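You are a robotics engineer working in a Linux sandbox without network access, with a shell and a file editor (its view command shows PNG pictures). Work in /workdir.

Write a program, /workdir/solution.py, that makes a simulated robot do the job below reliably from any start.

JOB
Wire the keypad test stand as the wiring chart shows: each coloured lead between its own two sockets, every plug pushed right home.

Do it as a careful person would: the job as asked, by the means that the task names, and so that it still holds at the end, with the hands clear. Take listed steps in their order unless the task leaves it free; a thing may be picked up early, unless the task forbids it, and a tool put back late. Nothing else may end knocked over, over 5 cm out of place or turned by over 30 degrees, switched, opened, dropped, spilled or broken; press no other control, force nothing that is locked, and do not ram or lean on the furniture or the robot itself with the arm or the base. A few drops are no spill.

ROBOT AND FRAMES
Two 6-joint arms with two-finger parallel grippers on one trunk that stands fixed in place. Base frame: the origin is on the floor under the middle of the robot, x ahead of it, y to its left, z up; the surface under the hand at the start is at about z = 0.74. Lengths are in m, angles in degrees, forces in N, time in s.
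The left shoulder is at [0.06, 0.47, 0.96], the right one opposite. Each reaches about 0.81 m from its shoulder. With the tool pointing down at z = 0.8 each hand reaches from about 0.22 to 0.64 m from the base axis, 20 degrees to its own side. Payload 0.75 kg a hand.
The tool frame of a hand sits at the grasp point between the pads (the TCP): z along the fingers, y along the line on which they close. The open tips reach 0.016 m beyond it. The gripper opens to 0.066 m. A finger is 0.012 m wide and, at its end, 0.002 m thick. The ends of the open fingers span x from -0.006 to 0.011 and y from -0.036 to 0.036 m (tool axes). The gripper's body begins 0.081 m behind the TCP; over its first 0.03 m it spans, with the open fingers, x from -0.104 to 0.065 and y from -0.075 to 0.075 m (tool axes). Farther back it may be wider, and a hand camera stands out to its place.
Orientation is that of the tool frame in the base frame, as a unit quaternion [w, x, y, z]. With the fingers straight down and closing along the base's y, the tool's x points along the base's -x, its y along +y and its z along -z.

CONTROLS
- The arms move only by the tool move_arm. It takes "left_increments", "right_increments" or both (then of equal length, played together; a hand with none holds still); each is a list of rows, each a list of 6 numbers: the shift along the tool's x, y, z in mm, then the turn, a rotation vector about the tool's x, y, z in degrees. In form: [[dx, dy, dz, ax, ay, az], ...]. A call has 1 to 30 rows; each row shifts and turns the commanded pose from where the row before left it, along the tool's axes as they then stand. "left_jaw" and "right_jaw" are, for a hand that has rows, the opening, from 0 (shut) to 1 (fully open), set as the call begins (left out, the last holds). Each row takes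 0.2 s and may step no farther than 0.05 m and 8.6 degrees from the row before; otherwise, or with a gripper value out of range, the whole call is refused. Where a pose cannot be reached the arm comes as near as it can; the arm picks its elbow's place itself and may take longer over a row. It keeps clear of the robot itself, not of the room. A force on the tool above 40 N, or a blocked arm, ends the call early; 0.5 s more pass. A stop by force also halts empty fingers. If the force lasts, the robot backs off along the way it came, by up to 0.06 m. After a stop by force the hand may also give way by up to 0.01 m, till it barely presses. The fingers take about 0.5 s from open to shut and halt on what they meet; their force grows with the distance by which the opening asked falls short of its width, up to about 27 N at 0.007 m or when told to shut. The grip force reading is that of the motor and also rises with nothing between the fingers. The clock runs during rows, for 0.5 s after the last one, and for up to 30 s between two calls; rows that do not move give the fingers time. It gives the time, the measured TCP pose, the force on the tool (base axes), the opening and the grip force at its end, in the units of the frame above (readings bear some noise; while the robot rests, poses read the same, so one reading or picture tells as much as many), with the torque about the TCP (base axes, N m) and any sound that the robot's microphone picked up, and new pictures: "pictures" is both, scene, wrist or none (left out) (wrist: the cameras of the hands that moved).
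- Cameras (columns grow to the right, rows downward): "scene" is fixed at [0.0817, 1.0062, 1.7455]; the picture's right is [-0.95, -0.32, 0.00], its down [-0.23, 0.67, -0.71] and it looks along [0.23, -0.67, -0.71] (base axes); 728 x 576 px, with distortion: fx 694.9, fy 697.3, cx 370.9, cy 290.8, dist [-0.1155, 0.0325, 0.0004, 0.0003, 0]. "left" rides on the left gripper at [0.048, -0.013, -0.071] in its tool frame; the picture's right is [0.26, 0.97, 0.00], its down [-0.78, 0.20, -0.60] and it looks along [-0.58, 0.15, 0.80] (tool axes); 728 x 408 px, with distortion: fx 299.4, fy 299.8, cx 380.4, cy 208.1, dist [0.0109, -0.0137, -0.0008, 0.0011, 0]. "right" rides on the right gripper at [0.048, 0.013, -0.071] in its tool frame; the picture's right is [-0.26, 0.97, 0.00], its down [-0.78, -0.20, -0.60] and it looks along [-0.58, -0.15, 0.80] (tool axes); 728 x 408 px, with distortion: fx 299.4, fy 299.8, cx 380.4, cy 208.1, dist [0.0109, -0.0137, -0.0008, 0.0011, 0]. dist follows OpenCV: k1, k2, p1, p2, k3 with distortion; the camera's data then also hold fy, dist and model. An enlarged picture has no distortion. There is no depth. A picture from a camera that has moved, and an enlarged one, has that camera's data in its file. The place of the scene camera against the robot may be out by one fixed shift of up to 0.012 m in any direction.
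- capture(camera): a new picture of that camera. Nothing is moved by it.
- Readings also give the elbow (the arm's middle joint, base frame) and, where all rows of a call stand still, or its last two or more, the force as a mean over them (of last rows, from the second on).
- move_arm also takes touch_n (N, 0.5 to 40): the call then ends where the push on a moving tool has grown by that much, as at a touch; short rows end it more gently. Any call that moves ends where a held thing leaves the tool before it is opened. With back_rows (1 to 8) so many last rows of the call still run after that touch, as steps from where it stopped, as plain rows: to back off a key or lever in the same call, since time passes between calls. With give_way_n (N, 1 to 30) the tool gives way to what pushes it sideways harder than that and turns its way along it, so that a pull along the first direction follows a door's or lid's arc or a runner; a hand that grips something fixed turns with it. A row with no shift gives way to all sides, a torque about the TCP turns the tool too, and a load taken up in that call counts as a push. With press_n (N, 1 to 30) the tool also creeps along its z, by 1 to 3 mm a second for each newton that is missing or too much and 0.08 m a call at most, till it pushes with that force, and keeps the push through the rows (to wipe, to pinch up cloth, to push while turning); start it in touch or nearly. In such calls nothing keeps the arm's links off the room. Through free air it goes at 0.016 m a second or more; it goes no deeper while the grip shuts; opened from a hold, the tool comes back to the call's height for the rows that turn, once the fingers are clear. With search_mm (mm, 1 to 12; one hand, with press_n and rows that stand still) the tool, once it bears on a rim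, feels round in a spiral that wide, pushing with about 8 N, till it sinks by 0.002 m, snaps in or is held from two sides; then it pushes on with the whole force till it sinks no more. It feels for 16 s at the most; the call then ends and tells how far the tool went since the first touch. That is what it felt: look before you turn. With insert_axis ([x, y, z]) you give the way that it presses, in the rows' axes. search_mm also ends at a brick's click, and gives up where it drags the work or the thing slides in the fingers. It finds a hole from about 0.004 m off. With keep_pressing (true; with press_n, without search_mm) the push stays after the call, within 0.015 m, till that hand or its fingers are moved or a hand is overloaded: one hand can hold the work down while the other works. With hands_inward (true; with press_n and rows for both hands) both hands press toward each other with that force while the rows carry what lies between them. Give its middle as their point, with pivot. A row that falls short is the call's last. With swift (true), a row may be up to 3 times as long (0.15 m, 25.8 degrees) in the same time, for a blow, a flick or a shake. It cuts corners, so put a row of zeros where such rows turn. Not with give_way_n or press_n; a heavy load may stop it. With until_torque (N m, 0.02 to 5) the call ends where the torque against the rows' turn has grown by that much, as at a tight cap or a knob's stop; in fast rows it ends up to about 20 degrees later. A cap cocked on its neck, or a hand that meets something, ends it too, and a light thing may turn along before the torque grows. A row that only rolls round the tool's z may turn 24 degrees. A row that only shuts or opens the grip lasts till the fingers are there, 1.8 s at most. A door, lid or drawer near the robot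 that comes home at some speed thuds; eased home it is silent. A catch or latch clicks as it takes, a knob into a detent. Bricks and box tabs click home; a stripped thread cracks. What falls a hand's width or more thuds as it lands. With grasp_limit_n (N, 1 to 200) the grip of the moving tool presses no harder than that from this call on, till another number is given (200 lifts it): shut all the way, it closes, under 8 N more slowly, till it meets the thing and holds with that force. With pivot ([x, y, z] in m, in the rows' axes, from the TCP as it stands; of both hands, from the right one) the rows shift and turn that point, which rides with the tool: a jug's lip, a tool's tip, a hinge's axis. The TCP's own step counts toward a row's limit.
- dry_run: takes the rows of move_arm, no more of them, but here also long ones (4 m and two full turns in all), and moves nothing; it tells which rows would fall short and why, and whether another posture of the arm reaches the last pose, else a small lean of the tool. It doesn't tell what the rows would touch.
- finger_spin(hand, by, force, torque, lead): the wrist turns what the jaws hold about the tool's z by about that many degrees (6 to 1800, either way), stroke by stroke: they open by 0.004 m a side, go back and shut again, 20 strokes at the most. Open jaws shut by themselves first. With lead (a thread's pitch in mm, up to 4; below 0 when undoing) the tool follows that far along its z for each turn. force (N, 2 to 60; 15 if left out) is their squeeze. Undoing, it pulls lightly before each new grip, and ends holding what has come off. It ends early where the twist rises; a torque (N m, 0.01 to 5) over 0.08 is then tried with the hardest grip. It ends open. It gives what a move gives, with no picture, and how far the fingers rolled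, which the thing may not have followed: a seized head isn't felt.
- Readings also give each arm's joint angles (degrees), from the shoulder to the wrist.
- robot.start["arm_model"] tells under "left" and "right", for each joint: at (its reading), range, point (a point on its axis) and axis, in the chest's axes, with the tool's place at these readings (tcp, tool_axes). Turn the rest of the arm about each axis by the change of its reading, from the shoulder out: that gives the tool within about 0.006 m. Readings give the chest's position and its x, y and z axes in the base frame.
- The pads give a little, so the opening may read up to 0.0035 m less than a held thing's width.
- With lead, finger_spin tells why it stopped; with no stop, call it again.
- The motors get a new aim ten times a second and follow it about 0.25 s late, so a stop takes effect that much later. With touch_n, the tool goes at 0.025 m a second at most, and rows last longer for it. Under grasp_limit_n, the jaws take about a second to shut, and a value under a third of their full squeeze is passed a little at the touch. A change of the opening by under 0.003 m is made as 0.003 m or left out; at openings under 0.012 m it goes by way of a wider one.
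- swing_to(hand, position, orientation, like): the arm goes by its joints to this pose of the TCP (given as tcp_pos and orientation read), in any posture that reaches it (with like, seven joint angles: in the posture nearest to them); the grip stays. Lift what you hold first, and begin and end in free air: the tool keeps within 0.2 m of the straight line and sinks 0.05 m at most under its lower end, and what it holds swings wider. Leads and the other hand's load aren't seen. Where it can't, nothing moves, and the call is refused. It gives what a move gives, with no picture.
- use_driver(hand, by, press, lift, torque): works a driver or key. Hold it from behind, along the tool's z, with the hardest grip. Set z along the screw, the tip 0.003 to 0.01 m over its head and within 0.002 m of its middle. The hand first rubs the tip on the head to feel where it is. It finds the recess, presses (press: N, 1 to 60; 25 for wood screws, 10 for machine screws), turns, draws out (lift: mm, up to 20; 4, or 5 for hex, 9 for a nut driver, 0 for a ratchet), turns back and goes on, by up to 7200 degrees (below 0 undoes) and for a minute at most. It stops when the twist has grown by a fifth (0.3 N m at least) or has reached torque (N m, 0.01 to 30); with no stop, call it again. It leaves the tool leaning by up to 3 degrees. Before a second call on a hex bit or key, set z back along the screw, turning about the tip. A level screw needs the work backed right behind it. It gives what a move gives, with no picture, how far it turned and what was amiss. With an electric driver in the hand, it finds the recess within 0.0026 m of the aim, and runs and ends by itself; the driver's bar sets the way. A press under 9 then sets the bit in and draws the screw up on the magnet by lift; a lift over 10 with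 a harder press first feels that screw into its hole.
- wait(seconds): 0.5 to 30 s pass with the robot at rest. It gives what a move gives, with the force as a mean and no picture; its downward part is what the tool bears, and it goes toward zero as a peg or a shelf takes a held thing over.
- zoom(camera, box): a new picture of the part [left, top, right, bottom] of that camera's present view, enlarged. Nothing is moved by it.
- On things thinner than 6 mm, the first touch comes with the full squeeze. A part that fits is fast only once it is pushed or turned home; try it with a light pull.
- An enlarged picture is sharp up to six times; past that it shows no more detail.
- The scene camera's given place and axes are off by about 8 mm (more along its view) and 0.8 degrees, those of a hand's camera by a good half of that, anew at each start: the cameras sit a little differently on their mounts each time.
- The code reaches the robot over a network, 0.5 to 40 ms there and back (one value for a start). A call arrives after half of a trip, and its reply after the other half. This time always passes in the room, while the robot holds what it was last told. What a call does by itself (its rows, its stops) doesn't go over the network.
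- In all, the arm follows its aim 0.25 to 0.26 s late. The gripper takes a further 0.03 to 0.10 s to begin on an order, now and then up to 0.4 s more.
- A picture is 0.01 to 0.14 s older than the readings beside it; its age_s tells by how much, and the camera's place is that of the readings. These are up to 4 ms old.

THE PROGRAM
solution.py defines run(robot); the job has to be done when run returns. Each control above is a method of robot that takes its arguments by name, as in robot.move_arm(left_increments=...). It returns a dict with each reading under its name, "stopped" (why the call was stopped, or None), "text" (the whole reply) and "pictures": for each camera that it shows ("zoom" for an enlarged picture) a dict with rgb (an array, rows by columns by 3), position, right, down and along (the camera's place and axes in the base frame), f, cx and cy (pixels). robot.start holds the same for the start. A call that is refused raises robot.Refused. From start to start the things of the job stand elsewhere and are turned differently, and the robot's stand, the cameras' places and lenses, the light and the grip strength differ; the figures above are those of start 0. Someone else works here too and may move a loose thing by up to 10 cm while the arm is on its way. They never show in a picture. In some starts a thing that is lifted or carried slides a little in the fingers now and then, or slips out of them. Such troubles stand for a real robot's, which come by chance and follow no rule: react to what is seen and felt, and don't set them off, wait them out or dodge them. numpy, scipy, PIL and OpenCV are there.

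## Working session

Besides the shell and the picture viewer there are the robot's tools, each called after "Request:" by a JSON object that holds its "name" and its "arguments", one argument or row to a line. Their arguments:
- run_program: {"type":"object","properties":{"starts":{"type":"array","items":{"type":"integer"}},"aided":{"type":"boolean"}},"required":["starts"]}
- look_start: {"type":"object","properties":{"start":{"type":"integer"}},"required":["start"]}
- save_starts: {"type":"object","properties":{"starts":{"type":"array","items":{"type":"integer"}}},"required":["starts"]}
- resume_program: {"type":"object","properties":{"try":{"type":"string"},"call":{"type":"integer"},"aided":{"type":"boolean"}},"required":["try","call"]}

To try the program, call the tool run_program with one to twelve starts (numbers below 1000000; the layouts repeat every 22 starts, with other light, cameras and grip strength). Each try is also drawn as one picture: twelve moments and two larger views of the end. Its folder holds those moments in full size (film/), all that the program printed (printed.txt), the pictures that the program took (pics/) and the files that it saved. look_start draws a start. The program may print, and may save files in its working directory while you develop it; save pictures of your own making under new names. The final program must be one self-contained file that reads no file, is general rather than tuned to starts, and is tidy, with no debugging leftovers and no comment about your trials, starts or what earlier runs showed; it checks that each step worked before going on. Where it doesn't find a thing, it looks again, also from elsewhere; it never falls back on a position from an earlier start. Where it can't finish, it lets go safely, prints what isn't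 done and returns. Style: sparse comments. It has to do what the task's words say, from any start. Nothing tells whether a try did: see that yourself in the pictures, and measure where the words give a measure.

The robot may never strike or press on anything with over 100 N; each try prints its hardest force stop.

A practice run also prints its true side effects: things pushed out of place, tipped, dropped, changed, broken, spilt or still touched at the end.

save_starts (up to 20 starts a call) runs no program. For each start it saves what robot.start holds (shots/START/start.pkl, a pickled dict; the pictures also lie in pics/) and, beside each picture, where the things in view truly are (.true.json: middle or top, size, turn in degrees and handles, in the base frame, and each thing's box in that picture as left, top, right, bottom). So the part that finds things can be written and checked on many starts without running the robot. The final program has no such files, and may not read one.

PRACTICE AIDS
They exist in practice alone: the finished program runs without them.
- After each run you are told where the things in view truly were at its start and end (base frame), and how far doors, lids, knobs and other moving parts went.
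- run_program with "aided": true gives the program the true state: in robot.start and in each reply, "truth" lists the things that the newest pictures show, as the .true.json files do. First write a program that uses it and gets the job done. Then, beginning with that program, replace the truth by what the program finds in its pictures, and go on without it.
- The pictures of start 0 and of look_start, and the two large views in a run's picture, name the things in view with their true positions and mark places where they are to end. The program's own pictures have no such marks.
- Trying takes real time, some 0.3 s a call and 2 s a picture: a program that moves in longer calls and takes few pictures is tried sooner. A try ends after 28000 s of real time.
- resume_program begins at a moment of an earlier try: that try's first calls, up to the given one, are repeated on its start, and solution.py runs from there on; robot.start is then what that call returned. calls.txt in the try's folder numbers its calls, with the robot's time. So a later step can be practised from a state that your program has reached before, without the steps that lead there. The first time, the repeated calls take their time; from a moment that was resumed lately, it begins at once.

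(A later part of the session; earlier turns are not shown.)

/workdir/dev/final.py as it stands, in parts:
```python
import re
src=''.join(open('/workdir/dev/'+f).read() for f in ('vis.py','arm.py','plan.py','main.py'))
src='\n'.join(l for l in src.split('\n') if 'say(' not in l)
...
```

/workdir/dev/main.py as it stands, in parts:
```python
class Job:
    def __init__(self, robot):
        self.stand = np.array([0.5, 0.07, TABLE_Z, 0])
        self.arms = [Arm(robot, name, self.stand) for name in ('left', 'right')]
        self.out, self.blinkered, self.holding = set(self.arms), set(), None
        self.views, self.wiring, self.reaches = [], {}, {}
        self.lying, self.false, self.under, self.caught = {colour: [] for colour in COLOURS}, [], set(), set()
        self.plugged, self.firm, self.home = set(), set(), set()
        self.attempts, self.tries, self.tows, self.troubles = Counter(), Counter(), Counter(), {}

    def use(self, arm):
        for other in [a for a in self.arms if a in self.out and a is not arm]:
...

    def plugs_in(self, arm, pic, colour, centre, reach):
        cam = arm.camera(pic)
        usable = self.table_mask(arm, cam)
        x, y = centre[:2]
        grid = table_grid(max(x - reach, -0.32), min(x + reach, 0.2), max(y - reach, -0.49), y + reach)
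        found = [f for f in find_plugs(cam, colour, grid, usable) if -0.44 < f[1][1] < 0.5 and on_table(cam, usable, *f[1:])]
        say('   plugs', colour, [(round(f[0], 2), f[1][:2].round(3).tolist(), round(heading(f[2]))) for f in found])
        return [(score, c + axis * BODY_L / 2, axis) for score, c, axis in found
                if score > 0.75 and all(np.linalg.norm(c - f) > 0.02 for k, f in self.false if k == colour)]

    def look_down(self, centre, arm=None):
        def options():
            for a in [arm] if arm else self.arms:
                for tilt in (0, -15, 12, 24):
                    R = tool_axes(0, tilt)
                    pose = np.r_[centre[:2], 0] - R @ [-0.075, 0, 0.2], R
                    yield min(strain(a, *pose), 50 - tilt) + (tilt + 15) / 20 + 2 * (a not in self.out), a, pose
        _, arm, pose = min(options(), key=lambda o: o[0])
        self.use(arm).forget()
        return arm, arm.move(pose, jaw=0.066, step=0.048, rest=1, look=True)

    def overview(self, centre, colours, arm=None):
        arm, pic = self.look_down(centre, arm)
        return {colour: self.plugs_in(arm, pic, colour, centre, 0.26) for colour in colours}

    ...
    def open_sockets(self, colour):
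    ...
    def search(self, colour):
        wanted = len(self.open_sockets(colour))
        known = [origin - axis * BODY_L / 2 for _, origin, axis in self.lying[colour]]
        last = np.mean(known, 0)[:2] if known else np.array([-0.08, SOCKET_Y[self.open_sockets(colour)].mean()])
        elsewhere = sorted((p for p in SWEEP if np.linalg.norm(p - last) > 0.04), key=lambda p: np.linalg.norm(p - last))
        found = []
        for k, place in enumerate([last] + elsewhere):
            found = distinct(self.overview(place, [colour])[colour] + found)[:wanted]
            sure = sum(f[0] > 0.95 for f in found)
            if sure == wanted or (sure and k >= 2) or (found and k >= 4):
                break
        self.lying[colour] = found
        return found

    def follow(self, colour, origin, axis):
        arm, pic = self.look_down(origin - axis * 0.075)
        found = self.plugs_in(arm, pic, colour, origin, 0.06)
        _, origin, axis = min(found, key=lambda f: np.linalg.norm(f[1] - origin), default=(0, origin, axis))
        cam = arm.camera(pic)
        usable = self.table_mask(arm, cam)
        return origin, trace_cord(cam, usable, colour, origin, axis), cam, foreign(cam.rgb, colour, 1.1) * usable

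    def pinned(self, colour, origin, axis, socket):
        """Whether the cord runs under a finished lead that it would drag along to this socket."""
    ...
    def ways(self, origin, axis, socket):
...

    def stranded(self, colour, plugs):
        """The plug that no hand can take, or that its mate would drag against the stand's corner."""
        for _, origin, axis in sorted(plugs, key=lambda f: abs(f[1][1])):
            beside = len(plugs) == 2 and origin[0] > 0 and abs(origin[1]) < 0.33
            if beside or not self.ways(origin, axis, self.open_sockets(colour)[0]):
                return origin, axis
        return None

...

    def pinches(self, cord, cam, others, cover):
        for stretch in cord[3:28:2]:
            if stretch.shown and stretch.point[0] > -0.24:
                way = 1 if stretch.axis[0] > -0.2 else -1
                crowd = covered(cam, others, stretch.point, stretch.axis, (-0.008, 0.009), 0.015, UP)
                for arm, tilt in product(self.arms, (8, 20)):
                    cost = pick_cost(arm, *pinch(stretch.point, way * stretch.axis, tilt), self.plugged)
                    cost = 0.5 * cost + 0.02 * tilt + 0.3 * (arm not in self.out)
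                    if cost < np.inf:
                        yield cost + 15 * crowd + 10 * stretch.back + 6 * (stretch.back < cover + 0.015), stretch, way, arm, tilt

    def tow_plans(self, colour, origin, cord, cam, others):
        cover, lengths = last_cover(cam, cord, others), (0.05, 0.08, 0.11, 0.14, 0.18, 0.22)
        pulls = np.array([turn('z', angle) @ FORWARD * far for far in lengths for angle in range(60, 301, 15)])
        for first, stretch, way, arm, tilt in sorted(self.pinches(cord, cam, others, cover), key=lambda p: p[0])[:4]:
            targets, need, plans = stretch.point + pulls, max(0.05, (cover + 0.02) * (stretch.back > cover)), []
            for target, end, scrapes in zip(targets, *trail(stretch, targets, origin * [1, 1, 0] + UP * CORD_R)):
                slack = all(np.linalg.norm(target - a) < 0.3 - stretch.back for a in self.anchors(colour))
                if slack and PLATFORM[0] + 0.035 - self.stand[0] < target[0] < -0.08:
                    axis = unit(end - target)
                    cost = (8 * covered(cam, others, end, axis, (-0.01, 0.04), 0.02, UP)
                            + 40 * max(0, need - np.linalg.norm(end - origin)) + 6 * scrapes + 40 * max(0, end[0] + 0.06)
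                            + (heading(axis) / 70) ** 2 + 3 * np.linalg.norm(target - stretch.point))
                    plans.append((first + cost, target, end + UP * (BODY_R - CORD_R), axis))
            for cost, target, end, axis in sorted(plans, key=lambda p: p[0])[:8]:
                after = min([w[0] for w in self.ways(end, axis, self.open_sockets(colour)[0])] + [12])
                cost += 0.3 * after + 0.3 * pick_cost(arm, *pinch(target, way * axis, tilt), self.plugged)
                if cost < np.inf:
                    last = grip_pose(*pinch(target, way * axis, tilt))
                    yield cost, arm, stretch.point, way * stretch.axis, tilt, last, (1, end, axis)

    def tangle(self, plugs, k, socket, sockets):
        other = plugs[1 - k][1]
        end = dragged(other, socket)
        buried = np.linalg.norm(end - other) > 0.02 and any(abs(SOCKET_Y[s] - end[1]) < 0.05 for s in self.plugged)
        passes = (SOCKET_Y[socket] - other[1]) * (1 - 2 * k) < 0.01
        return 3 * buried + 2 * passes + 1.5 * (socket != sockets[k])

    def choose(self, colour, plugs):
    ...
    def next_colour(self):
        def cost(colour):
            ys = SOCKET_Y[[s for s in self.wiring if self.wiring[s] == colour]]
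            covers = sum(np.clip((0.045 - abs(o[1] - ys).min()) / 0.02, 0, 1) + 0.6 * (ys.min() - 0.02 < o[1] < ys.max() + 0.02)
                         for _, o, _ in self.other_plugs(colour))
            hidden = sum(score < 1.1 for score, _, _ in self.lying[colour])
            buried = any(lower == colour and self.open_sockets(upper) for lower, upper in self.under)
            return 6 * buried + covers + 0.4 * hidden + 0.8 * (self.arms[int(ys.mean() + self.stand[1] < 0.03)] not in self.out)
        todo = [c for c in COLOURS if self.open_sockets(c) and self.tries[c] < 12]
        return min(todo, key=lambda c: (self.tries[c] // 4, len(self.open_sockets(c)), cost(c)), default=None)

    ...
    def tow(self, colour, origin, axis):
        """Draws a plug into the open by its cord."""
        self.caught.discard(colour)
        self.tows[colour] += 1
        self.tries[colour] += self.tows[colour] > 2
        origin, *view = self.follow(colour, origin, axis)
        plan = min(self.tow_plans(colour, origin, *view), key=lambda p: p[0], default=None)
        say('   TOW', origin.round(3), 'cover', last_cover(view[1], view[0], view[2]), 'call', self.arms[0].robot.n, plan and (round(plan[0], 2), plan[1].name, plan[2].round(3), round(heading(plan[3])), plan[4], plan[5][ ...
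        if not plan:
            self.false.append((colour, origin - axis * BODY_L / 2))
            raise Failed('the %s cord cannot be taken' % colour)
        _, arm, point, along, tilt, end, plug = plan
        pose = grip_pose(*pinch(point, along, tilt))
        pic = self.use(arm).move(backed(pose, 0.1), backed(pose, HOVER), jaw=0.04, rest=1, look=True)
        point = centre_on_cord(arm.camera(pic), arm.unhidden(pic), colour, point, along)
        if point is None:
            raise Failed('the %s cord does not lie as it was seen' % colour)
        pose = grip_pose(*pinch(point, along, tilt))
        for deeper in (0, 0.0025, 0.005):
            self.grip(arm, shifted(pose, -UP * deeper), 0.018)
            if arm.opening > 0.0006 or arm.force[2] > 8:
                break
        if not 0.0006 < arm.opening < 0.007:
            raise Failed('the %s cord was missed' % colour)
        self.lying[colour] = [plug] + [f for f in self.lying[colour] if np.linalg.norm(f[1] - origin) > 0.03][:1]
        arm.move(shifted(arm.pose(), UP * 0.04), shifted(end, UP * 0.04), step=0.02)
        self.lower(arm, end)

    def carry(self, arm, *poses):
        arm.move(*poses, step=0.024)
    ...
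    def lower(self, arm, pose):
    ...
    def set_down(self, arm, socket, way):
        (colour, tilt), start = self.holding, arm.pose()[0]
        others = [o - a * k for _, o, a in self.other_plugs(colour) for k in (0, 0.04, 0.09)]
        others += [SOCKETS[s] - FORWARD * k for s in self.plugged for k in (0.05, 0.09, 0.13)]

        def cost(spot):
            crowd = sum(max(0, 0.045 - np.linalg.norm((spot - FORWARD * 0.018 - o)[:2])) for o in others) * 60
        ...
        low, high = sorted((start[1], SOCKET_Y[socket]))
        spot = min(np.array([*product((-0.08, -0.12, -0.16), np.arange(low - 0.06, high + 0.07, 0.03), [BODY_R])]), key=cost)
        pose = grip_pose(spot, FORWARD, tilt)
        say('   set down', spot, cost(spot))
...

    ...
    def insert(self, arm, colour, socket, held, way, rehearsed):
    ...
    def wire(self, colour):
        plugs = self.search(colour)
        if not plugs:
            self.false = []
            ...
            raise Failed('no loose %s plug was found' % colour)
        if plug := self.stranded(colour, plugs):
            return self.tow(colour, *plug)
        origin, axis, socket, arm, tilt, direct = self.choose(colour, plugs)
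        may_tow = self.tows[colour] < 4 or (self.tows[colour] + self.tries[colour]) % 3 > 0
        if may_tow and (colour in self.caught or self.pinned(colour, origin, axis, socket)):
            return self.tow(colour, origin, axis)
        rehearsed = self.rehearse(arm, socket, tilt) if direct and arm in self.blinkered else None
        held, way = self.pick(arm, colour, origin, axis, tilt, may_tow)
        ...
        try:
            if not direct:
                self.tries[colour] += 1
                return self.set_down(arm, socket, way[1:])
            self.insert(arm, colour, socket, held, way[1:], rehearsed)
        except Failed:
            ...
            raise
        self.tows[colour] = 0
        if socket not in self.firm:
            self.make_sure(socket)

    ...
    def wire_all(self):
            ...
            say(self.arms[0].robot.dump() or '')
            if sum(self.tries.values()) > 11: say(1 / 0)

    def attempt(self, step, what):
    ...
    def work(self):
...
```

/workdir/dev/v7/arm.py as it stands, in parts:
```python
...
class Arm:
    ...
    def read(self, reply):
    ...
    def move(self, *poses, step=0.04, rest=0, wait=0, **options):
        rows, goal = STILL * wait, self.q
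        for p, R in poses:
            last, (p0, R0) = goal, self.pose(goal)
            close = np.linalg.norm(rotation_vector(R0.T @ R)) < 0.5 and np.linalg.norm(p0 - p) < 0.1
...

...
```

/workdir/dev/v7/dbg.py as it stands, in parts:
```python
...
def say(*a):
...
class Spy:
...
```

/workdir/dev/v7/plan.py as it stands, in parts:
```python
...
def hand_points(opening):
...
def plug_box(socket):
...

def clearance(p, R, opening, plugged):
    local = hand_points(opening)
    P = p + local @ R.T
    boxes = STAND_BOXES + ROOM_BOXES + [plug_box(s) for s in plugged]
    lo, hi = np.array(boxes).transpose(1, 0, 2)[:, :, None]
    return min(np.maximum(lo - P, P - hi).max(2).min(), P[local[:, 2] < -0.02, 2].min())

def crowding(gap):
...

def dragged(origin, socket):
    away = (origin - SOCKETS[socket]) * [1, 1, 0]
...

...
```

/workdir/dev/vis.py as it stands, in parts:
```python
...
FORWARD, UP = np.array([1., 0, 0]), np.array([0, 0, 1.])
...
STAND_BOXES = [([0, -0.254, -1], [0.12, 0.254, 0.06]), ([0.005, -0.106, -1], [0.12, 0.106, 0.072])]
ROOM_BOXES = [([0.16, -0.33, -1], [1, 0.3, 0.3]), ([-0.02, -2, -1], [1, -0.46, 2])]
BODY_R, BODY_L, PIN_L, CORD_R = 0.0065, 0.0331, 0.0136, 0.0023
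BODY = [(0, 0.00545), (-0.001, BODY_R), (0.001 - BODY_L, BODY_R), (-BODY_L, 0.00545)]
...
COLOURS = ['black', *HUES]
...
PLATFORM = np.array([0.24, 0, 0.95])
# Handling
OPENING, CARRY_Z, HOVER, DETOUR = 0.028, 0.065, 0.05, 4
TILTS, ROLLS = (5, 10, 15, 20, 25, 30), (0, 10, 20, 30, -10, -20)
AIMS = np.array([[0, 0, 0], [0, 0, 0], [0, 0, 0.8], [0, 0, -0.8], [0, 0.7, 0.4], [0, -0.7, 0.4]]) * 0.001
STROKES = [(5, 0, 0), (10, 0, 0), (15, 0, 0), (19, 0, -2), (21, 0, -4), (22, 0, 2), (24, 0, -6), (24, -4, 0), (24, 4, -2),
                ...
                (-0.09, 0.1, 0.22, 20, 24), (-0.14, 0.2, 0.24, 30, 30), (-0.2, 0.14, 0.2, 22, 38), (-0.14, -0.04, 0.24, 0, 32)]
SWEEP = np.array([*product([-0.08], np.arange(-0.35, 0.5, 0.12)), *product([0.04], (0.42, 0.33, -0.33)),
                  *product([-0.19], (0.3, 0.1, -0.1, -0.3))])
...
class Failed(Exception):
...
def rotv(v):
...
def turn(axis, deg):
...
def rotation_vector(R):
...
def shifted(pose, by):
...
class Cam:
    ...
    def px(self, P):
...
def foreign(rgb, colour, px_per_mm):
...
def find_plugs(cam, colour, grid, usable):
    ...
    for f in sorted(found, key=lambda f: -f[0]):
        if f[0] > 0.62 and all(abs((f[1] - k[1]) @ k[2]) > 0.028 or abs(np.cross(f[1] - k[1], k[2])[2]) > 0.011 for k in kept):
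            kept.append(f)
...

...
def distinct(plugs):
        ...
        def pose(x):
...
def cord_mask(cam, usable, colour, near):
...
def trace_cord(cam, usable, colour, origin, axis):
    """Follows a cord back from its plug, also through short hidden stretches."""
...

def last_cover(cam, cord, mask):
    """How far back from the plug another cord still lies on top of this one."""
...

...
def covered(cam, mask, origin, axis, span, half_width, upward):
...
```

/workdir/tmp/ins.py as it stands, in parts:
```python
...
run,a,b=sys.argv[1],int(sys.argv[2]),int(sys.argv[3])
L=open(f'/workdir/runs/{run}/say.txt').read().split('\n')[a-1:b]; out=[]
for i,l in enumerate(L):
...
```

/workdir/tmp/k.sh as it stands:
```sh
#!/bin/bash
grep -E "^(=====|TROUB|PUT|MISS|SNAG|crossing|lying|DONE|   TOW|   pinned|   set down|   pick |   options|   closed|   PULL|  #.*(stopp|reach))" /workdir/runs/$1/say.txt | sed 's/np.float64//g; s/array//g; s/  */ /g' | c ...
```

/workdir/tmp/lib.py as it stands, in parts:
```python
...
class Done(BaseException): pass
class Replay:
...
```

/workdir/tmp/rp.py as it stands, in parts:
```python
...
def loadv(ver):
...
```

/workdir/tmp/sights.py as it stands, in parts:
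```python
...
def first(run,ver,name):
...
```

View /workdir/tmp/o.png

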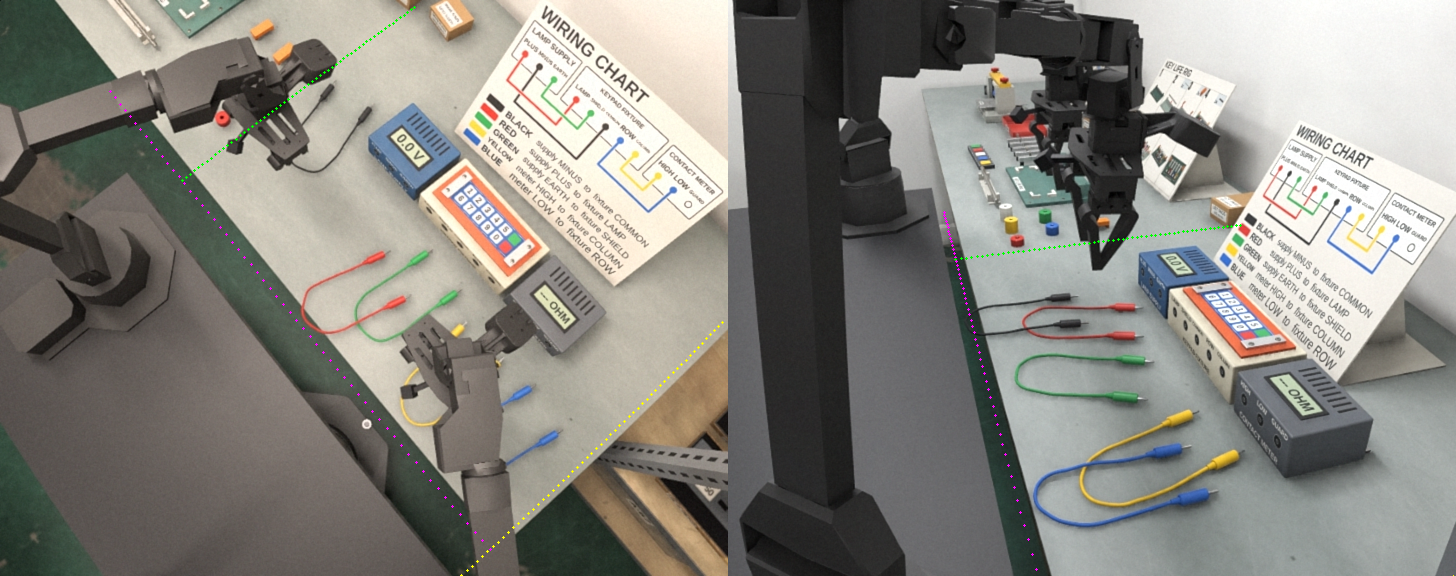

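```bash
cd /workdir && cat > tmp/ed1.py <<'E'
def sub(f,old,new):
    p='/workdir/dev/'+f; s=open(p).read(); assert s.count(old)==1,(f,old,s.count(old)); open(p,'w').write(s.replace(old,new))
sub('vis.py',"ROOM_BOXES = [([0.16, -0.33, -1], [1, 0.3, 0.3]), ([-0.02, -2, -1], [1, -0.46, 2])]\n",
"CHART_BOX, RACK_BOX = ([0.16, -0.33, -1], [1, 0.3, 0.3]), ([-0.02, -2, -1], [1, -0.46, 2])\nFREE_X, FREE_Y = (-0.24, -0.08), (-0.38, 0.42)\n")
sub('vis.py',"OPENING, CARRY_Z, HOVER, DETOUR = 0.028, 0.065, 0.05, 4\n","OPENING, CARRY_Z, HOVER, DETOUR = 0.028, 0.065, 0.05, 4\nFAINT, PLAIN, SURE, MAX_TRIES = 0.62, 0.75, 0.95, 20\n")
sub('vis.py',"*product([0.04], (0.42, 0.33, -0.33)),","*product([0.04], (0.42, 0.33, -0.31)),")
sub('vis.py',"if f[0] > 0.62 and all(","if f[0] > FAINT and all(")
sub('vis.py','''def last_cover(''','''def find_cord(cam, usable, colour, origin, axis):
    """The plug's front and its cord. Where little shows behind the plug, its direction was mistaken."""
    def traced(degrees):
        along = turn('z', degrees) @ axis
        front = origin + (along - axis) * BODY_L / 2
        cord = trace_cord(cam, usable, colour, front, along)
        return sum(s.shown for s in cord) - abs(degrees) / 30, front, cord
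    best = traced(0)
    return (best if best[0] >= 10 else max(map(traced, range(-150, 181, 30)), key=lambda t: t[0]))[1:]


def last_cover(''')
sub('plan.py','''def clearance(p, R, opening, plugged):
    local = hand_points(opening)
    P = p + local @ R.T
    boxes = STAND_BOXES + ROOM_BOXES + [plug_box(s) for s in plugged]
    lo, hi = np.array(boxes).transpose(1, 0, 2)[:, :, None]
    return min(np.maximum(lo - P, P - hi).max(2).min(), P[local[:, 2] < -0.02, 2].min())
''','''def gap_to(boxes, P):
    lo, hi = np.array(boxes).transpose(1, 0, 2)[:, :, None]
    return np.maximum(lo - P, P - hi).max(2).min()


def clearance(p, R, opening, plugged):
    local = hand_points(opening)
    P = p + local @ R.T
    return min(gap_to([*STAND_BOXES, CHART_BOX, RACK_BOX, *map(plug_box, plugged)], P), P[local[:, 2] < -0.02, 2].min())


def round_the_rack(start, poses):
    for (p0, R0), (p, R) in zip([start, *poses], poses):
        if np.linalg.norm(p - p0) > 0.08 and min(p0[1], p[1]) < -0.3:
            hand, spin = hand_points(0.066), rotation_vector(R @ R0.T)
            swept = [p0 + (p - p0) * k + hand @ (rotv(spin * k) @ R0).T for k in np.linspace(0.1, 0.9, 9)]
            if gap_to([RACK_BOX], np.vstack(swept)) < 0.005:
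                yield np.array([min(p0[0], p[0]), max(p0[1], p[1]), max(p0[2], p[2])]), rotv(spin / 2) @ R0
        yield p, R


def free_to_use(spot):
    return FREE_X[0] < spot[0] and FREE_Y[0] < spot[1] < FREE_Y[1]
''')
sub('arm.py',"        for p, R in poses:\n            last, (p0, R0) = goal","        for p, R in round_the_rack(self.pose(), poses):\n            last, (p0, R0) = goal")
sub('main.py',"self.troubles = Counter(), Counter(), Counter(), {}\n","self.troubles = Counter(), Counter(), Counter(), {}\n        self.doing, self.failed, self.pinched = None, {colour: [] for colour in COLOURS}, []\n")
sub('main.py',"def plugs_in(self, arm, pic, colour, centre, reach):","def plugs_in(self, arm, pic, colour, centre, reach, least=PLAIN):")
sub('main.py',"if score > 0.75 and all(","if score > least and all(")
sub('main.py',"    def look_down(self, centre, arm=None):\n","    def look_down(self, centre, arm=None):\n        centre = np.clip(centre[:2], [-0.25, -0.36], [0.04, 0.5])\n\n")
sub('main.py',"np.r_[centre[:2], 0] - R @ [-0.075","np.r_[centre, 0] - R @ [-0.075")
sub('main.py',"def overview(self, centre, colours, arm=None):","def overview(self, centre, colours, arm=None, least=PLAIN):")
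sub('main.py',"self.plugs_in(arm, pic, colour, centre, 0.26) for","self.plugs_in(arm, pic, colour, centre, 0.26, least) for")
sub('main.py','''            found = distinct(self.overview(place, [colour])[colour] + found)[:wanted]
            sure = sum(f[0] > 0.95 for f in found)
            if sure == wanted or (sure and k >= 2) or (found and k >= 4):
                break
        self.lying[colour] = found
        return found
''','''            found = distinct(self.overview(place, [colour], least=FAINT)[colour] + found)[:wanted]
            plain, sure = [f for f in found if f[0] > PLAIN], sum(f[0] > SURE for f in found)
            if sure == wanted or (sure and k >= 2) or (plain and k >= 4):
                break
        self.lying[colour] = plain or found[:1]
        return self.lying[colour]
''')
sub('main.py',"        return origin, trace_cord(cam, usable, colour, origin, axis), cam, foreign(cam.rgb, colour, 1.1) * usable\n",
"        return *find_cord(cam, usable, colour, origin, axis), cam, usable\n")
sub('main.py','''        for _, origin, axis in sorted(plugs, key=lambda f: abs(f[1][1])):
            beside = len(plugs) == 2 and origin[0] > 0 and abs(origin[1]) < 0.33
            if beside or not self.ways(origin, axis, self.open_sockets(colour)[0]):
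                return origin, axis
''','''        for plug in sorted(plugs, key=lambda f: abs(f[1][1])):
            if (len(plugs) == 2 and beside_stand(plug[1])) or not self.can_take(colour, *plug):
                return plug[1:]
''')
sub('main.py','''    def stranded(self''','''    def can_take(self, colour, score, origin, axis):
        return score > PLAIN and bool(self.ways(origin, axis, self.open_sockets(colour)[0]))

    def stranded(self''')
sub('plan.py','''def dragged(''','''def beside_stand(origin):
    return origin[0] > 0 and abs(origin[1]) < 0.33


def dragged(''')
sub('main.py',"        return 3 * buried + 2 * passes + 1.5 * (socket != sockets[k])","        return 3 * buried + 2 * passes + 1.5 * (socket != sockets[k]) + 6 * beside_stand(other)")
sub('main.py','''    def pinches(self, cord, cam, others, cover):
        for stretch in cord[3:28:2]:
            if stretch.shown and stretch.point[0] > -0.24:
                way = 1 if stretch.axis[0] > -0.2 else -1
                crowd = covered(cam, others, stretch.point, stretch.axis, (-0.008, 0.009), 0.015, UP)
''','''    def pinches(self, colour, cord, cam, others, cover):
        for stretch in cord[3:28:2]:
            if stretch.shown and stretch.point[0] > FREE_X[0] and stretch.point[1] > FREE_Y[0] - 0.04:
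                way = 1 if stretch.axis[0] > -0.2 else -1
                crowd = covered(cam, others, stretch.point, stretch.axis, (-0.008, 0.009), 0.015, UP)
                crowd += sum(max(0, 0.8 - 20 * np.linalg.norm(stretch.point - p)) for c, p in self.pinched if c == colour)
''')
sub('main.py','''    def tow_plans(self, colour, origin, cord, cam, others):
        cover, lengths''','''    def tow_plans(self, colour, origin, cord, cam, usable):
        others = foreign(cam.rgb, colour, 1.1) * usable
        rest = (cord_mask(cam, usable, colour, origin) > 0.5).astype(np.uint8)
        cv2.polylines(rest, [cam.px([origin] + [s.point for s in cord]).round().astype(np.int32)], False, 0, 25)
        cover, lengths''')
sub('main.py',"        for first, stretch, way, arm, tilt in sorted(self.pinches(cord, cam, others, cover), key=lambda p: p[0])[:4]:\n",
"        pinches = self.pinches(colour, cord, cam, np.maximum(others, rest), cover)\n        for first, stretch, way, arm, tilt in sorted(pinches, key=lambda p: p[0])[:4]:\n")
sub('main.py',"                if slack and PLATFORM[0] + 0.035 - self.stand[0] < target[0] < -0.08:\n",
"                if slack and free_to_use(target) and PLATFORM[0] + 0.035 - self.stand[0] < target[0] < FREE_X[1]:\n")
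sub('main.py',"self.open_sockets(c) and self.tries[c] < 12]","self.open_sockets(c) and self.tries[c] < MAX_TRIES]")
sub('main.py',"        self.caught.discard(colour)\n        self.tows[colour] += 1\n","        self.doing = 'tow'\n        self.caught.discard(colour)\n        self.tows[colour] += 1\n")
sub('main.py',"last_cover(view[1], view[0], view[2])","last_cover(view[1], view[0], foreign(view[1].rgb, colour, 1.1) * view[2]), sum(s.shown for s in view[0])")
sub('main.py',"        _, arm, point, along, tilt, end, plug = plan\n","        _, arm, point, along, tilt, end, plug = plan\n        self.pinched.append((colour, point))\n")
sub('main.py',"        spot = min(np.array([*product((-0.08, -0.12, -0.16), np.arange(low - 0.06, high + 0.07, 0.03), [BODY_R])]), key=cost)\n",
"        spots = np.array([*product((-0.08, -0.12, -0.16), np.arange(low - 0.06, high + 0.07, 0.03), [BODY_R])])\n        spot = min(filter(free_to_use, spots), key=cost)\n")
sub('main.py','''        plugs = self.search(colour)
        if not plugs:''','''        self.doing = 'search'
        plugs = self.search(colour)
        if not plugs:''')
sub('main.py','''        if plug := self.stranded(colour, plugs):
            return self.tow(colour, *plug)
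        origin, axis, socket, arm, tilt, direct = self.choose(colour, plugs)
        may_tow = self.tows[colour] < 4 or (self.tows[colour] + self.tries[colour]) % 3 > 0
        if may_tow and (colour in self.caught or self.pinned(colour, origin, axis, socket)):
            return self.tow(colour, origin, axis)
''','''        # What has failed twice running is not tried a third time.
        lately, tows = self.failed[colour][-2:], self.tows[colour]
        may_tow = lately != ['tow', 'tow'] and (tows < 4 or (tows + self.tries[colour]) % 3 > 0)
        plug = self.stranded(colour, plugs)
        if plug and (may_tow or not any(self.can_take(colour, *p) for p in plugs)):
            return self.tow(colour, *plug)
        origin, axis, socket, arm, tilt, direct = self.choose(colour, plugs)
        if may_tow and (lately == ['pick', 'pick'] or colour in self.caught or self.pinned(colour, origin, axis, socket)):
            return self.tow(colour, origin, axis)
        self.doing = 'pick'
''')
sub('main.py',"        self.tows[colour] = 0\n","        self.tows[colour], self.failed[colour] = 0, []\n")
sub('main.py',"            self.tries[colour] += 1\n            self.troubles[colour] = trouble\n","            self.tries[colour] += 4 if 'force' in str(trouble) else 1\n            self.failed[colour].append(self.doing)\n            self.troubles[colour] = trouble\n")
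sub('main.py',"        arm.move(shifted(arm.pose(), UP * 0.04), shifted(end, UP * 0.04), step=0.02)\n        self.lower(arm, end)\n",
"        arm.move(shifted(arm.pose(), UP * 0.04), shifted(end, UP * 0.04), step=0.02)\n        self.lower(arm, end)\n        self.failed[colour], self.pinched, self.false = [], [], []\n")
sub('main.py',"sum(self.tries.values()) > 11","sum(self.tries.values()) > 19")
E
python tmp/ed1.py && grep -n -A14 "def pinned" dev/main.py | cut -c1-170; grep -n "ROOM_BOXES" dev/{vis,arm,plan,main}.py; grep -n -A22 "def choose" dev/main.py | cut -c1-150
```

```text
173:    def pinned(self, colour, origin, axis, socket):
174-        """Whether the cord runs under a finished lead that it would drag along to this socket."""
175-        ys = origin[1] - axis[1] * np.array([0, 0.14])
176-        for other in COLOURS:
177-            ends = SOCKET_Y[[s for s in self.plugged if self.wiring[s] == other]]
178-            far = len(ends) == 2 and abs(ends - SOCKET_Y[socket]).min() > 0.1
179-            if far and ys.min() < ends.max() + 0.04 and ys.max() > ends.min() - 0.04:
180-                _, cord, cam, _ = self.follow(colour, origin, axis)
181-                mask = opened(colour_mask(cam.rgb, other, 0.4) > 0.9, 2)
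182-                say('   pinned?', other, last_cover(cam, cord, mask))
183-                if last_cover(cam, cord, mask) > BODY_L + 0.012:
184-                    return True
185-        return False
186-
187-    # Choosing
260:    def choose(self, colour, plugs):
261-        sockets, options = self.open_sockets(colour), []
262-        left = frame(unit(sum(f[2] for f in plugs) + FORWARD * 0.1))[:, 1]
263-        plugs = sorted(plugs, key=lambda f: -f[1] @ left)
264-        for k, (score, origin, axis) in enumerate(plugs):
265-            for socket in sockets:
266-                extra = 5 * np.linalg.norm(origin - SOCKETS[socket]) + 5 * max(0, 1.15 - score)
267-                extra += self.tangle(plugs, k, socket, sockets) if len(plugs) == 2 else 0
268-                for cost, *way in self.ways(origin, axis, socket)[:1]:
269-                    options.append((0.3 * cost + extra, origin, axis, socket, *way))
270-        say('   options', [(round(float(o[0]), 2), o[1][:2].round(3).tolist(), o[3], o[4].name, o[5], o[6]) for o in options])
271-        return min(options, key=lambda o: o[0])[1:]
272-
273-    def next_colour(self):
274-        def cost(colour):
275-            ys = SOCKET_Y[[s for s in self.wiring if self.wiring[s] == colour]]
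276-            covers = sum(np.clip((0.045 - abs(o[1] - ys).min()) / 0.02, 0, 1) + 0.6 * (ys.min() - 0.02 < o[1] < ys.max() + 0.02)
277-                         for _, o, _ in self.other_plugs(colour))
278-            hidden = sum(score < 1.1 for score, _, _ in self.lying[colour])
279-            buried = any(lower == colour and self.open_sockets(upper) for lower, upper in self.under)
280-            return 6 * buried + covers + 0.4 * hidden + 0.8 * (self.arms[int(ys.mean() + self.stand[1] < 0.03)] not in self.out)
281-        todo = [c for c in COLOURS if self.open_sockets(c) and self.tries[c] < MAX_TRIES]
282-        return min(todo, key=lambda c: (self.tries[c] // 4, len(self.open_sockets(c)), cost(c)), default=None)
```

```bash
cd /workdir && sed -i "s/False, 0, 25)/False, 0, 11)/; s/+= 4 if 'force' in str(trouble)/+= 3 if 'force' in str(trouble)/" dev/main.py && cat > tmp/dv.py <<'E'
# dv.py runs...: replays with the dev code, tells where it first asks for something else than the run did
import sys; sys.path.insert(0,'/workdir/tmp')
from rp import *
for run in sys.argv[1:]:
    g=loadv(''); r=Replay(run); r.dump=lambda:None; said=[]; first=[]
    g['say']=lambda *a: said.append(' '.join(map(str,a)))
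    class W:
        start=r.start; Refused=r.Refused
        n=property(lambda s:r.n)
        def dump(s): pass
        def __getattr__(s,name):
            def call(**kw):
                if r.n<len(r.log):
                    _,nm,k,_=r.log[r.n]
                    same=nm==name and k.keys()==kw.keys() and all(np.shape(k[x])==np.shape(kw[x]) and (isinstance(k[x],str) or abs(np.array(k[x])-np.array(kw[x])).max()<0.3) for x in k)
                    if not same: first.append(r.n+1); raise Done()
                return getattr(r,name)(**kw)
            return call
    try: g['Job'](W()).work()
    except Done: pass
    except Exception as e: print('EXC',repr(e))
    print(run,'calls',len(r.log),'diverges',first)
    if first:
        keys=[l for l in said if l.startswith(('=====','   TOW','TROUB','   options'))][-2:]
        for l in keys: print('    ',l.replace('np.float64','').replace('array','').replace('  ','')[:220])
        old=[l.strip() for l in open(f'/workdir/runs/{run}/say.txt') if l.startswith('   TOW') and 'call %d '%(first[0]-1) in l]
        for l in old: print('  was',l.replace('np.float64','').replace('array','').replace('  ','')[:220])
E
(python tmp/dv.py 035_start85 035_start79 033_start64 033_start65 033_start66 033_start67 033_start68 > tmp/a.txt 2>&1 & python tmp/dv.py 033_start69 033_start70 033_start71 033_start72 033_start73 033_start74 033_start75 > tmp/b.txt 2>&1; wait); cat tmp/a.txt tmp/b.txt
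```

```text
035_start85 calls 274 diverges [13]
035_start79 calls 467 diverges [13]
033_start64 calls 299 diverges []
033_start65 calls 298 diverges [13]
033_start66 calls 301 diverges [137]
      options [(0.66, [-0.06, -0.07], 4, 'left', 15, True)]
     ===== black [1, 5] call 136
033_start67 calls 295 diverges [229]
      options [(0.7, [-0.099, -0.103], 7, 'left', 20, True)]
     ===== blue [6, 9] call 227
033_start68 calls 300 diverges [74]
      options [(0.47, [-0.061, -0.212], 8, 'right', 15, True)]
     ===== blue [6, 9] call 73
033_start69 calls 393 diverges [143]
      options [(1.95, [-0.147, -0.192], 2, 'left', 15, True)]
      TOW [-0.147 -0.19 0.006] cover 0 38 call 138 ((2.55), 'left', ([-0.142, -0.126,0.002]), -91, 20, ([-0.214, -0.001,0.018]), ([-0.182, -0.071,0.006]), -66)
033_start70 calls 323 diverges [13]
033_start71 calls 308 diverges [13]
033_start72 calls 303 diverges []
033_start73 calls 297 diverges []
033_start74 calls 316 diverges [74]
      options [(0.41, [-0.074, -0.103], 7, 'right', 15, True)]
     ===== blue [6, 9] call 73
033_start75 calls 303 diverges []
```

```bash
cd /workdir && cat > tmp/dw.py <<'E'
# loose replay with the dev code: compares the decisions with the run's
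import sys; sys.path.insert(0,'/workdir/tmp')
from rp import *
def short(l): return l.strip().replace('np.float64','').replace('array','').replace('  ','').replace('(','').replace(')','')[:190]
for run in sys.argv[1:]:
    g=loadv(''); r=Replay(run); r.dump=lambda:None; said=[]
    g['say']=lambda *a: said.append(' '.join(map(str,a)))
    try: g['Job'](r).work()
    except Done: pass
    except Exception as e: print('EXC',repr(e))
    print(run,'calls',len(r.log),'got to',r.n)
    new=[short(l) for l in said if l.startswith('   TOW')]
    old=[short(l) for l in open(f'/workdir/runs/{run}/say.txt') if l.startswith('   TOW')]
    for a,b in zip(new+['-']*9,old):
        if a.split('call')[-1]!=b.split('call')[-1]: print('  new',a); print('  was',b)
    print('  tows',len(new),len(old))
E
(python tmp/dw.py 035_start85 035_start79 033_start65 033_start66 033_start67 033_start68 > tmp/a.txt 2>&1 & python tmp/dw.py 033_start69 033_start70 033_start71  033_start74  > tmp/b.txt 2>&1; wait); cat tmp/a.txt tmp/b.txt
```

```text
EXC ZeroDivisionError('division by zero')
035_start85 calls 274 got to 267
  new TOW [-0.019 -0.3780.006] cover 0 38 call 241 None
  was TOW [-0.019 -0.3780.006] cover 0 call 241 4.49, 'right', [-0.157, -0.46 ,0.002], -5, 8, [-0.157, -0.679,0.017], [-0.108, -0.524,0.006], 73
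  tows 2 2
MISMATCH 205 zoom move_arm
035_start79 calls 467 got to 205
  tows 3 2
033_start65 calls 298 got to 297
  tows 0 0
033_start66 calls 301 got to 300
  tows 1 1
033_start67 calls 295 got to 294
  tows 0 0
033_start68 calls 300 got to 299
  tows 1 1
033_start69 calls 393 got to 392
  new TOW [-0.147 -0.19 0.006] cover 0 38 call 138 2.55, 'left', [-0.142, -0.126,0.002], -91, 20, [-0.214, -0.001,0.018], [-0.182, -0.071,0.006], -66
  was TOW [-0.147 -0.19 0.006] cover 0 call 138 2.27, 'left', [-0.142, -0.126,0.002], -91, 20, [-0.243, -0.024,0.018], [-0.198, -0.085,0.006], -53
  tows 3 3
033_start70 calls 323 got to 322
  tows 0 0
033_start71 calls 308 got to 307
  tows 0 0
033_start74 calls 316 got to 315
  tows 3 3
```

```bash
cd /workdir && cat > tmp/ed.py <<'E'
def sub(f,old,new):
    p='/workdir/dev/'+f; s=open(p).read(); assert s.count(old)==1,(f,old,s.count(old)); open(p,'w').write(s.replace(old,new))
E
python - <<'E'
import sys; sys.path.insert(0,'/workdir/tmp')
from ed import sub
sub('main.py',"            if stretch.shown and stretch.point[0] > FREE_X[0] and stretch.point[1] > FREE_Y[0] - 0.04:\n",
"            overhang = max(0, *(TABLE_CORNER + 0.015 - stretch.point[:2]))\n            if stretch.shown and overhang < 0.055:\n")
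sub('main.py',"yield cost + 15 * crowd + 10 * stretch.back + 6 * (stretch.back < cover + 0.015), stretch, way, arm, tilt",
"cost += 15 * crowd + 60 * overhang + 10 * stretch.back + 6 * (stretch.back < cover + 0.015)\n                        yield cost, stretch, way, arm, tilt")
sub('vis.py',"FREE_X, FREE_Y = (-0.24, -0.08), (-0.38, 0.42)\n","TABLE_CORNER, FREE_X, FREE_Y = np.array([-0.275, -0.435]), (-0.245, -0.08), (-0.38, 0.42)\n")
sub('main.py',"        origin, *view = self.follow(colour, origin, axis)\n        plan = min(self.tow_plans(colour, origin, *view),","        origin, cord, cam, usable = self.follow(colour, origin, axis)\n        plan = min(self.tow_plans(colour, origin, cord, cam, usable),")
sub('main.py',"last_cover(view[1], view[0], foreign(view[1].rgb, colour, 1.1) * view[2]), sum(s.shown for s in view[0])","last_cover(cam, cord, foreign(cam.rgb, colour, 1.1) * usable), sum(s.shown for s in cord)")
sub('main.py',"            self.false.append((colour, origin - axis * BODY_L / 2))\n            raise Failed('the %s cord cannot","            if sum(s.shown for s in cord) < 10:\n                self.false.append((colour, origin - axis * BODY_L / 2))\n            raise Failed('the %s cord cannot")
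E
(python tmp/dw.py 035_start85 > tmp/a.txt 2>&1 & python tmp/dw.py 033_start69 > tmp/b.txt 2>&1; wait); cat tmp/a.txt tmp/b.txt
```

```text
EXC ZeroDivisionError('division by zero')
035_start85 calls 274 got to 264
  new TOW [-0.019 -0.3780.006] cover 0 38 call 241 6.83, 'right', [-0.137, -0.458,0.002], 15, 8, [-0.137, -0.239,0.017], [-0.047, -0.35 ,0.006], -51
  was TOW [-0.019 -0.3780.006] cover 0 call 241 4.49, 'right', [-0.157, -0.46 ,0.002], -5, 8, [-0.157, -0.679,0.017], [-0.108, -0.524,0.006], 73
  tows 2 2
033_start69 calls 393 got to 392
  tows 3 3
```

```bash
cd /workdir && grep -H -B1 "^crossing" runs/033*/say.txt | grep -v "^--" | sed 's/runs.//; s/.say.txt//; s/np.int64//g' | paste - - | awk '{$1="";print}' | cut -c1-140; grep -n -B2 -A12 "def lower_lead" dev/vis.py | grep say | cut -c1-120
```

```text
 pieces ('yellow', 'blue') [(2), (2)] 033_start64:crossing yellow blue lower None call 28
 pieces ('black', 'red') [(2), (2)] 033_start65:crossing black red lower None call 27
 pieces ('yellow', 'blue') [(1), (2)] 033_start66:crossing yellow blue lower blue call 28
 pieces ('red', 'yellow') [(0), (0)] 033_start67:crossing red yellow lower None call 27
 pieces ('red', 'green') [(1), (2)] 033_start67:crossing red green lower green call 28
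 pieces ('black', 'red') [(1), (2)] 033_start69:crossing black red lower red call 27
 pieces ('yellow', 'green') [(1), (2)] 033_start69:crossing yellow green lower green call 28
 pieces ('red', 'green') [(1), (2)] 033_start70:crossing red green lower green call 27
 pieces ('red', 'green') [(1), (2)] 033_start71:crossing red green lower green call 27
 pieces ('red', 'green') [(1), (2)] 033_start72:crossing red green lower green call 27
 pieces ('yellow', 'blue') [(0), (0)] 033_start72:crossing yellow blue lower None call 29
 pieces ('yellow', 'blue') [(3), (1)] 033_start73:crossing yellow blue lower yellow call 28
 pieces ('red', 'green') [(2), (2)] 033_start74:crossing red green lower None call 27
 pieces ('red', 'green') [(1), (1)] 033_start75:crossing red green lower None call 27
 pieces ('yellow', 'blue') [(0), (0)] 033_start75:crossing yellow blue lower None call 29
481-    say('   pieces', pair, pieces)
```

```bash
cd /workdir && cat > tmp/res.py <<'E'
# res.py ver run call [only-colour]: debug solution.py that goes on from the job's state at that call (practice only)
import sys,base64,zlib; sys.path.insert(0,'/workdir/tmp')
from rp import *
ver,run,call=sys.argv[1],sys.argv[2],int(sys.argv[3]); only=sys.argv[4:] 
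g=loadv(ver); r=Replay(run,call); r.dump=lambda:None; job=g['Job'](r)
try: job.work()
except Done: pass
def bare(p): return {k:v for k,v in p.items() if k not in('rgb','file')}
start={k:v for k,v in r.start.items() if k!='pictures'}; start['pictures']={n:bare(r.start['pictures'][n]) for n in('left','right')}
st=dict(start=start,stand=job.stand,arms=[{k:getattr(a,k) for k in('offset','slack','sense','q','aim','sent','mount_R','mount_p')} for a in job.arms],
  views=[(a.name,q,c.R,c.p,ang) for a,q,c,ang in job.views],job={k:getattr(job,k) for k in('wiring','lying','plugged','firm','under')},
  out=[a.name for a in job.out],blink=[a.name for a in job.blinkered],only=only)
blob=base64.b64encode(zlib.compress(pickle.dumps(st))).decode()
src=''.join(open('/workdir/dev/'+f).read() for f in ('vis.py','arm.py','plan.py','dbg.py','main.py'))
src+='''

def resumed(robot):
    import base64, zlib
    st = pickle.loads(zlib.decompress(base64.b64decode(%r)))
    now = robot.start
    for p in st['start']['pictures'].values(): p['rgb'] = np.zeros((408, 728, 3), np.uint8)
    robot.start = st['start']
    job = Job(robot); job.stand[:] = st['stand']; A = {a.name: a for a in job.arms}
    for a, s in zip(job.arms, st['arms']):
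        a.__dict__.update(s); lag = a.aim - a.q; a.read(now); a.aim = a.sent = a.q + lag
    job.views = [(A[n], q, Cam(A[n].lens, R, p), ang) for n, q, R, p, ang in st['views']]
    job.__dict__.update(st['job']); job.out = {A[n] for n in st['out']}; job.blinkered = {A[n] for n in st['blink']}
    for c in COLOURS:
        if st['only'] and c not in st['only']: job.tries[c] = MAX_TRIES; job.spare = getattr(job, 'spare', 0) + MAX_TRIES
    return job


def run(robot):
    robot = Spy(robot); say('')
    job = resumed(robot)
    try:
        job.wire_all()
        say('===== check')
        job.home = {s for s in sorted(job.plugged) if job.wiring[s] in ('black', 'red', 'green') and job.attempt(job.make_sure, s)}
    except Exception:
        say(traceback.format_exc())
    say('DONE', sorted(job.plugged), sorted(job.home))
    robot.dump()
''' % blob
src=src.replace("if sum(self.tries.values()) > 19","if sum(self.tries.values()) - getattr(self, 'spare', 0) > 19")
open('/workdir/solution.py','w').write(src); print(len(src), job.plugged)
E
python tmp/res.py v7 035_start79 167 black; awk '$2>176 && $2<200' runs/034_start79/calls.txt | tr '\n' ';'
```

```text
95296 {0, 2, 3, 4}
138 177.1 s move_arm;139 178.4 s move_arm;140 179.6 s move_arm;141 180.5 s move_arm;142 182.8 s move_arm;143 184.5 s move_arm;144 186.7 s move_arm;145 188.2 s move_arm;146 197.1 s move_arm;147 198.9 s move_arm;
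```

Request:
{"name": "resume_program", "arguments": {
  "try": "035_start79",
  "call": 167
}}

```text
start 79: the program ran to its end; ended at 383 s after 109 calls; force stops 0; side effects: none; picture: runs/036_start79/film.png
truly, at the start (base frame, m): black test lead middle [0.307, 0.394, 0.743]; black plug middle [0.372, 0.486, 0.746], turned -56.0 degrees; black plug middle [0.422, 0.411, 0.746], turned -56.0 degrees; red test lead middle [0.253, 0.283, 0.743]; red plug middle [0.344, 0.35, 0.746], turned -77.0 degrees; red plug middle [0.365, 0.263, 0.746], turned -77.0 degrees; green test lead middle [0.26, 0.093, 0.743]; green plug middle [0.358, 0.151, 0.746], turned -83.0 degrees; green plug middle [0.37, 0.062, 0.746], turned -83.0 degrees; yellow test lead middle [0.295, -0.034, 0.743]; yellow plug middle [0.397, 0.017, 0.746], turned -87.0 degrees; yellow plug middle [0.402, -0.073, 0.746], turned -87.0 degrees; blue test lead middle [0.295, -0.156, 0.743]; blue plug middle [0.407, -0.132, 0.746], turned -101.0 degrees; blue plug middle [0.39, -0.22, 0.746], turned -101.0 degrees; red test weight middle [0.28, 0.625, 0.748], turned -90.0 degrees
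truly, at the end (base frame, m): black test lead middle [0.347, 0.23, 0.772]; black plug middle [0.44, 0.135, 0.776], turned 92.0 degrees; black plug middle [0.44, 0.325, 0.776], turned -90.0 degrees; red test lead middle [0.347, 0.279, 0.77]; red plug middle [0.44, 0.367, 0.776], turned -90.0 degrees; red plug middle [0.44, 0.219, 0.776], turned -90.0 degrees; green test lead middle [0.338, 0.234, 0.758]; green plug middle [0.44, 0.283, 0.776], turned -90.0 degrees; green plug middle [0.44, 0.177, 0.776], turned -90.0 degrees; yellow test lead middle [0.295, -0.034, 0.743]; yellow plug middle [0.397, 0.017, 0.746], turned -87.0 degrees; yellow plug middle [0.402, -0.073, 0.746], turned -87.0 degrees; blue test lead middle [0.295, -0.156, 0.743]; blue plug middle [0.407, -0.132, 0.746], turned -101.0 degrees; blue plug middle [0.39, -0.22, 0.746], turned -101.0 degrees; wiring chart middle [0.743, 0.141, 0.873], turned -82.0 degrees
```

```bash
cd /workdir && tmp/k.sh 036_start79 170; python tmp/res.py v7 035_start79 149 black
```

```text
===== black [1, 5] call 0
 options [(2.57, [-0.136, 0.091], 1, 'left', 15, True), (6.03, [-0.136, 0.091], 5, 'left', 15, True), (6.2, [-0.152, 0.055], 1, 'left', 15, True), (2.47, [-0.152, 0.055],
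TROUBLE the black plug does not lie as it was seen 
===== black [1, 5] call 12
 options [(2.74, [-0.127, 0.083], 1, 'left', 15, True), (2.64, [-0.127, 0.083], 5, 'left', 15, True)]
TROUBLE the black plug does not lie as it was seen 
===== black [1, 5] call 25
 options [(2.72, [-0.148, 0.083], 1, 'left', 15, True), (2.63, [-0.148, 0.083], 5, 'left', 15, True)]
 TOW [-0.148 0.083 0.006] cover 0 28 call 34 ((2.6), 'left', ([-0.175, 0.038, 0.002]), 47, 8, ([-0.175, -0.012, 0.017]), ([-0.163, 0.04 , 0.006]), 77)
 closed 0.0022 33.1 [-2.7693 1.2312 0.7448]
===== black [1, 5] call 42
 options [(1.79, [-0.159, 0.078], 1, 'left', 15, True), (5.18, [-0.159, 0.078], 5, 'left', 15, True), (5.37, [-0.152, 0.114], 1, 'left', 15, True), (1.95, [-0.152, 0.114]
 pick [-0.1523 0.1148 0.0029] [-0.359 0.932 -0.053] ahead -0.014 0.028 crowd 0.21 -> 0.09
 closed 0.0107 33.1 [-4.2073 -8.4717 3.2082]
===== black [5] call 68
 options [(1.26, [-0.184, 0.095], 5, 'left', 15, True)]
 pick [-0.1873 0.0935 0.0065] [-0.223 -0.975 0.021] ahead 0.028 0.028 crowd 0.31 -> 0.00
 closed 0.0107 32.7 [-5.9323 -1.212 0.8704]
===== check
DONE [0, 1, 2, 3, 4, 5] [0, 1, 2, 3, 4, 5]
95272 {0, 2, 3, 4}
```

Request:
{"name": "resume_program", "arguments": {
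  "try": "034_start79",
  "call": 145
}}

```text
start 79: the program ran to its end; ended at 303 s after 80 calls; force stops 1, the hardest at 41 N; side effects: none; picture: runs/037_start79/film.png
truly, at the start (base frame, m): black test lead middle [0.307, 0.394, 0.743]; black plug middle [0.372, 0.486, 0.746], turned -56.0 degrees; black plug middle [0.422, 0.411, 0.746], turned -56.0 degrees; red test lead middle [0.253, 0.283, 0.743]; red plug middle [0.344, 0.35, 0.746], turned -77.0 degrees; red plug middle [0.365, 0.263, 0.746], turned -77.0 degrees; green test lead middle [0.26, 0.093, 0.743]; green plug middle [0.358, 0.151, 0.746], turned -83.0 degrees; green plug middle [0.37, 0.062, 0.746], turned -83.0 degrees; yellow test lead middle [0.295, -0.034, 0.743]; yellow plug middle [0.397, 0.017, 0.746], turned -87.0 degrees; yellow plug middle [0.402, -0.073, 0.746], turned -87.0 degrees; blue test lead middle [0.295, -0.156, 0.743]; blue plug middle [0.407, -0.132, 0.746], turned -101.0 degrees; blue plug middle [0.39, -0.22, 0.746], turned -101.0 degrees; red test weight middle [0.28, 0.625, 0.748], turned -90.0 degrees
truly, at the end (base frame, m): black test lead middle [0.369, 0.215, 0.768]; black plug middle [0.44, 0.135, 0.775], turned -94.0 degrees; black plug middle [0.44, 0.325, 0.776], turned -90.0 degrees; red test lead middle [0.343, 0.287, 0.76]; red plug middle [0.44, 0.367, 0.776], turned -90.0 degrees; red plug middle [0.44, 0.219, 0.776], turned -90.0 degrees; green test lead middle [0.338, 0.231, 0.758]; green plug middle [0.44, 0.283, 0.776], turned -90.0 degrees; green plug middle [0.44, 0.177, 0.776], turned -90.0 degrees; yellow test lead middle [0.295, -0.034, 0.743]; yellow plug middle [0.397, 0.017, 0.746], turned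 -87.0 degrees; yellow plug middle [0.402, -0.073, 0.746], turned -87.0 degrees; blue test lead middle [0.295, -0.156, 0.743]; blue plug middle [0.407, -0.132, 0.746], turned -101.0 degrees; blue plug middle [0.39, -0.22, 0.746], turned -101.0 degrees; wiring chart middle [0.743, 0.141, 0.873], turned -82.0 degrees
```

```bash
cd /workdir && tmp/k.sh 037_start79 170; python tmp/res.py v7 035_start85 239 blue
```

```text
===== black [1, 5] call 0
 TOW [0.025 0.325 0.006] cover 0 32 call 4 ((3.84), 'left', ([-0.062, 0.2 , 0.002]), 58, 8, ([-0.172, 0.2 , 0.017]), ([-0.038, 0.274, 0.006]), 29)
TROUBLE the black cord does not lie as it was seen 
===== black [1, 5] call 6
 TOW [0.025 0.325 0.006] cover 0 32 call 8 ((10.36), 'left', ([-0.076, 0.185, 0.002]), 38, 8, ([-0.166, 0.029, 0.017]), ([-0.074, 0.175, 0.006]), 58)
TROUBLE the black cord does not lie as it was seen 
===== black [1, 5] call 10
 options [(8.94, [-0.088, 0.343], 1, 'left', 15, True), (14.3, [-0.088, 0.343], 5, 'left', 15, True), (2.48, [0.022, 0.326], 1, 'left', 5, True), (4.91, [0.022, 0.326], 5
 pick [0.0237 0.3229 0.0044] [ 0.653 0.719 -0.236] ahead 0.000 0.028 crowd 0.00 -> 0.00
 closed 0.0115 33.0 [ 1.2319 0.1358 -0.711 ]
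===== black [5] call 35
 options [(1.79, [-0.094, 0.342], 5, 'left', 15, True)]
 pick [-0.0922 0.3421 0.0062] [0.245 0.969 0.026] ahead 0.000 0.028 crowd 0.00 -> 0.00
 closed 0.0115 33.1 [-3.015 0.8214 0.724 ]
===== check
DONE [0, 1, 2, 3, 4, 5] [0, 1, 2, 3, 4, 5]
95320 {0, 1, 2, 3, 4, 5, 7, 8}
```

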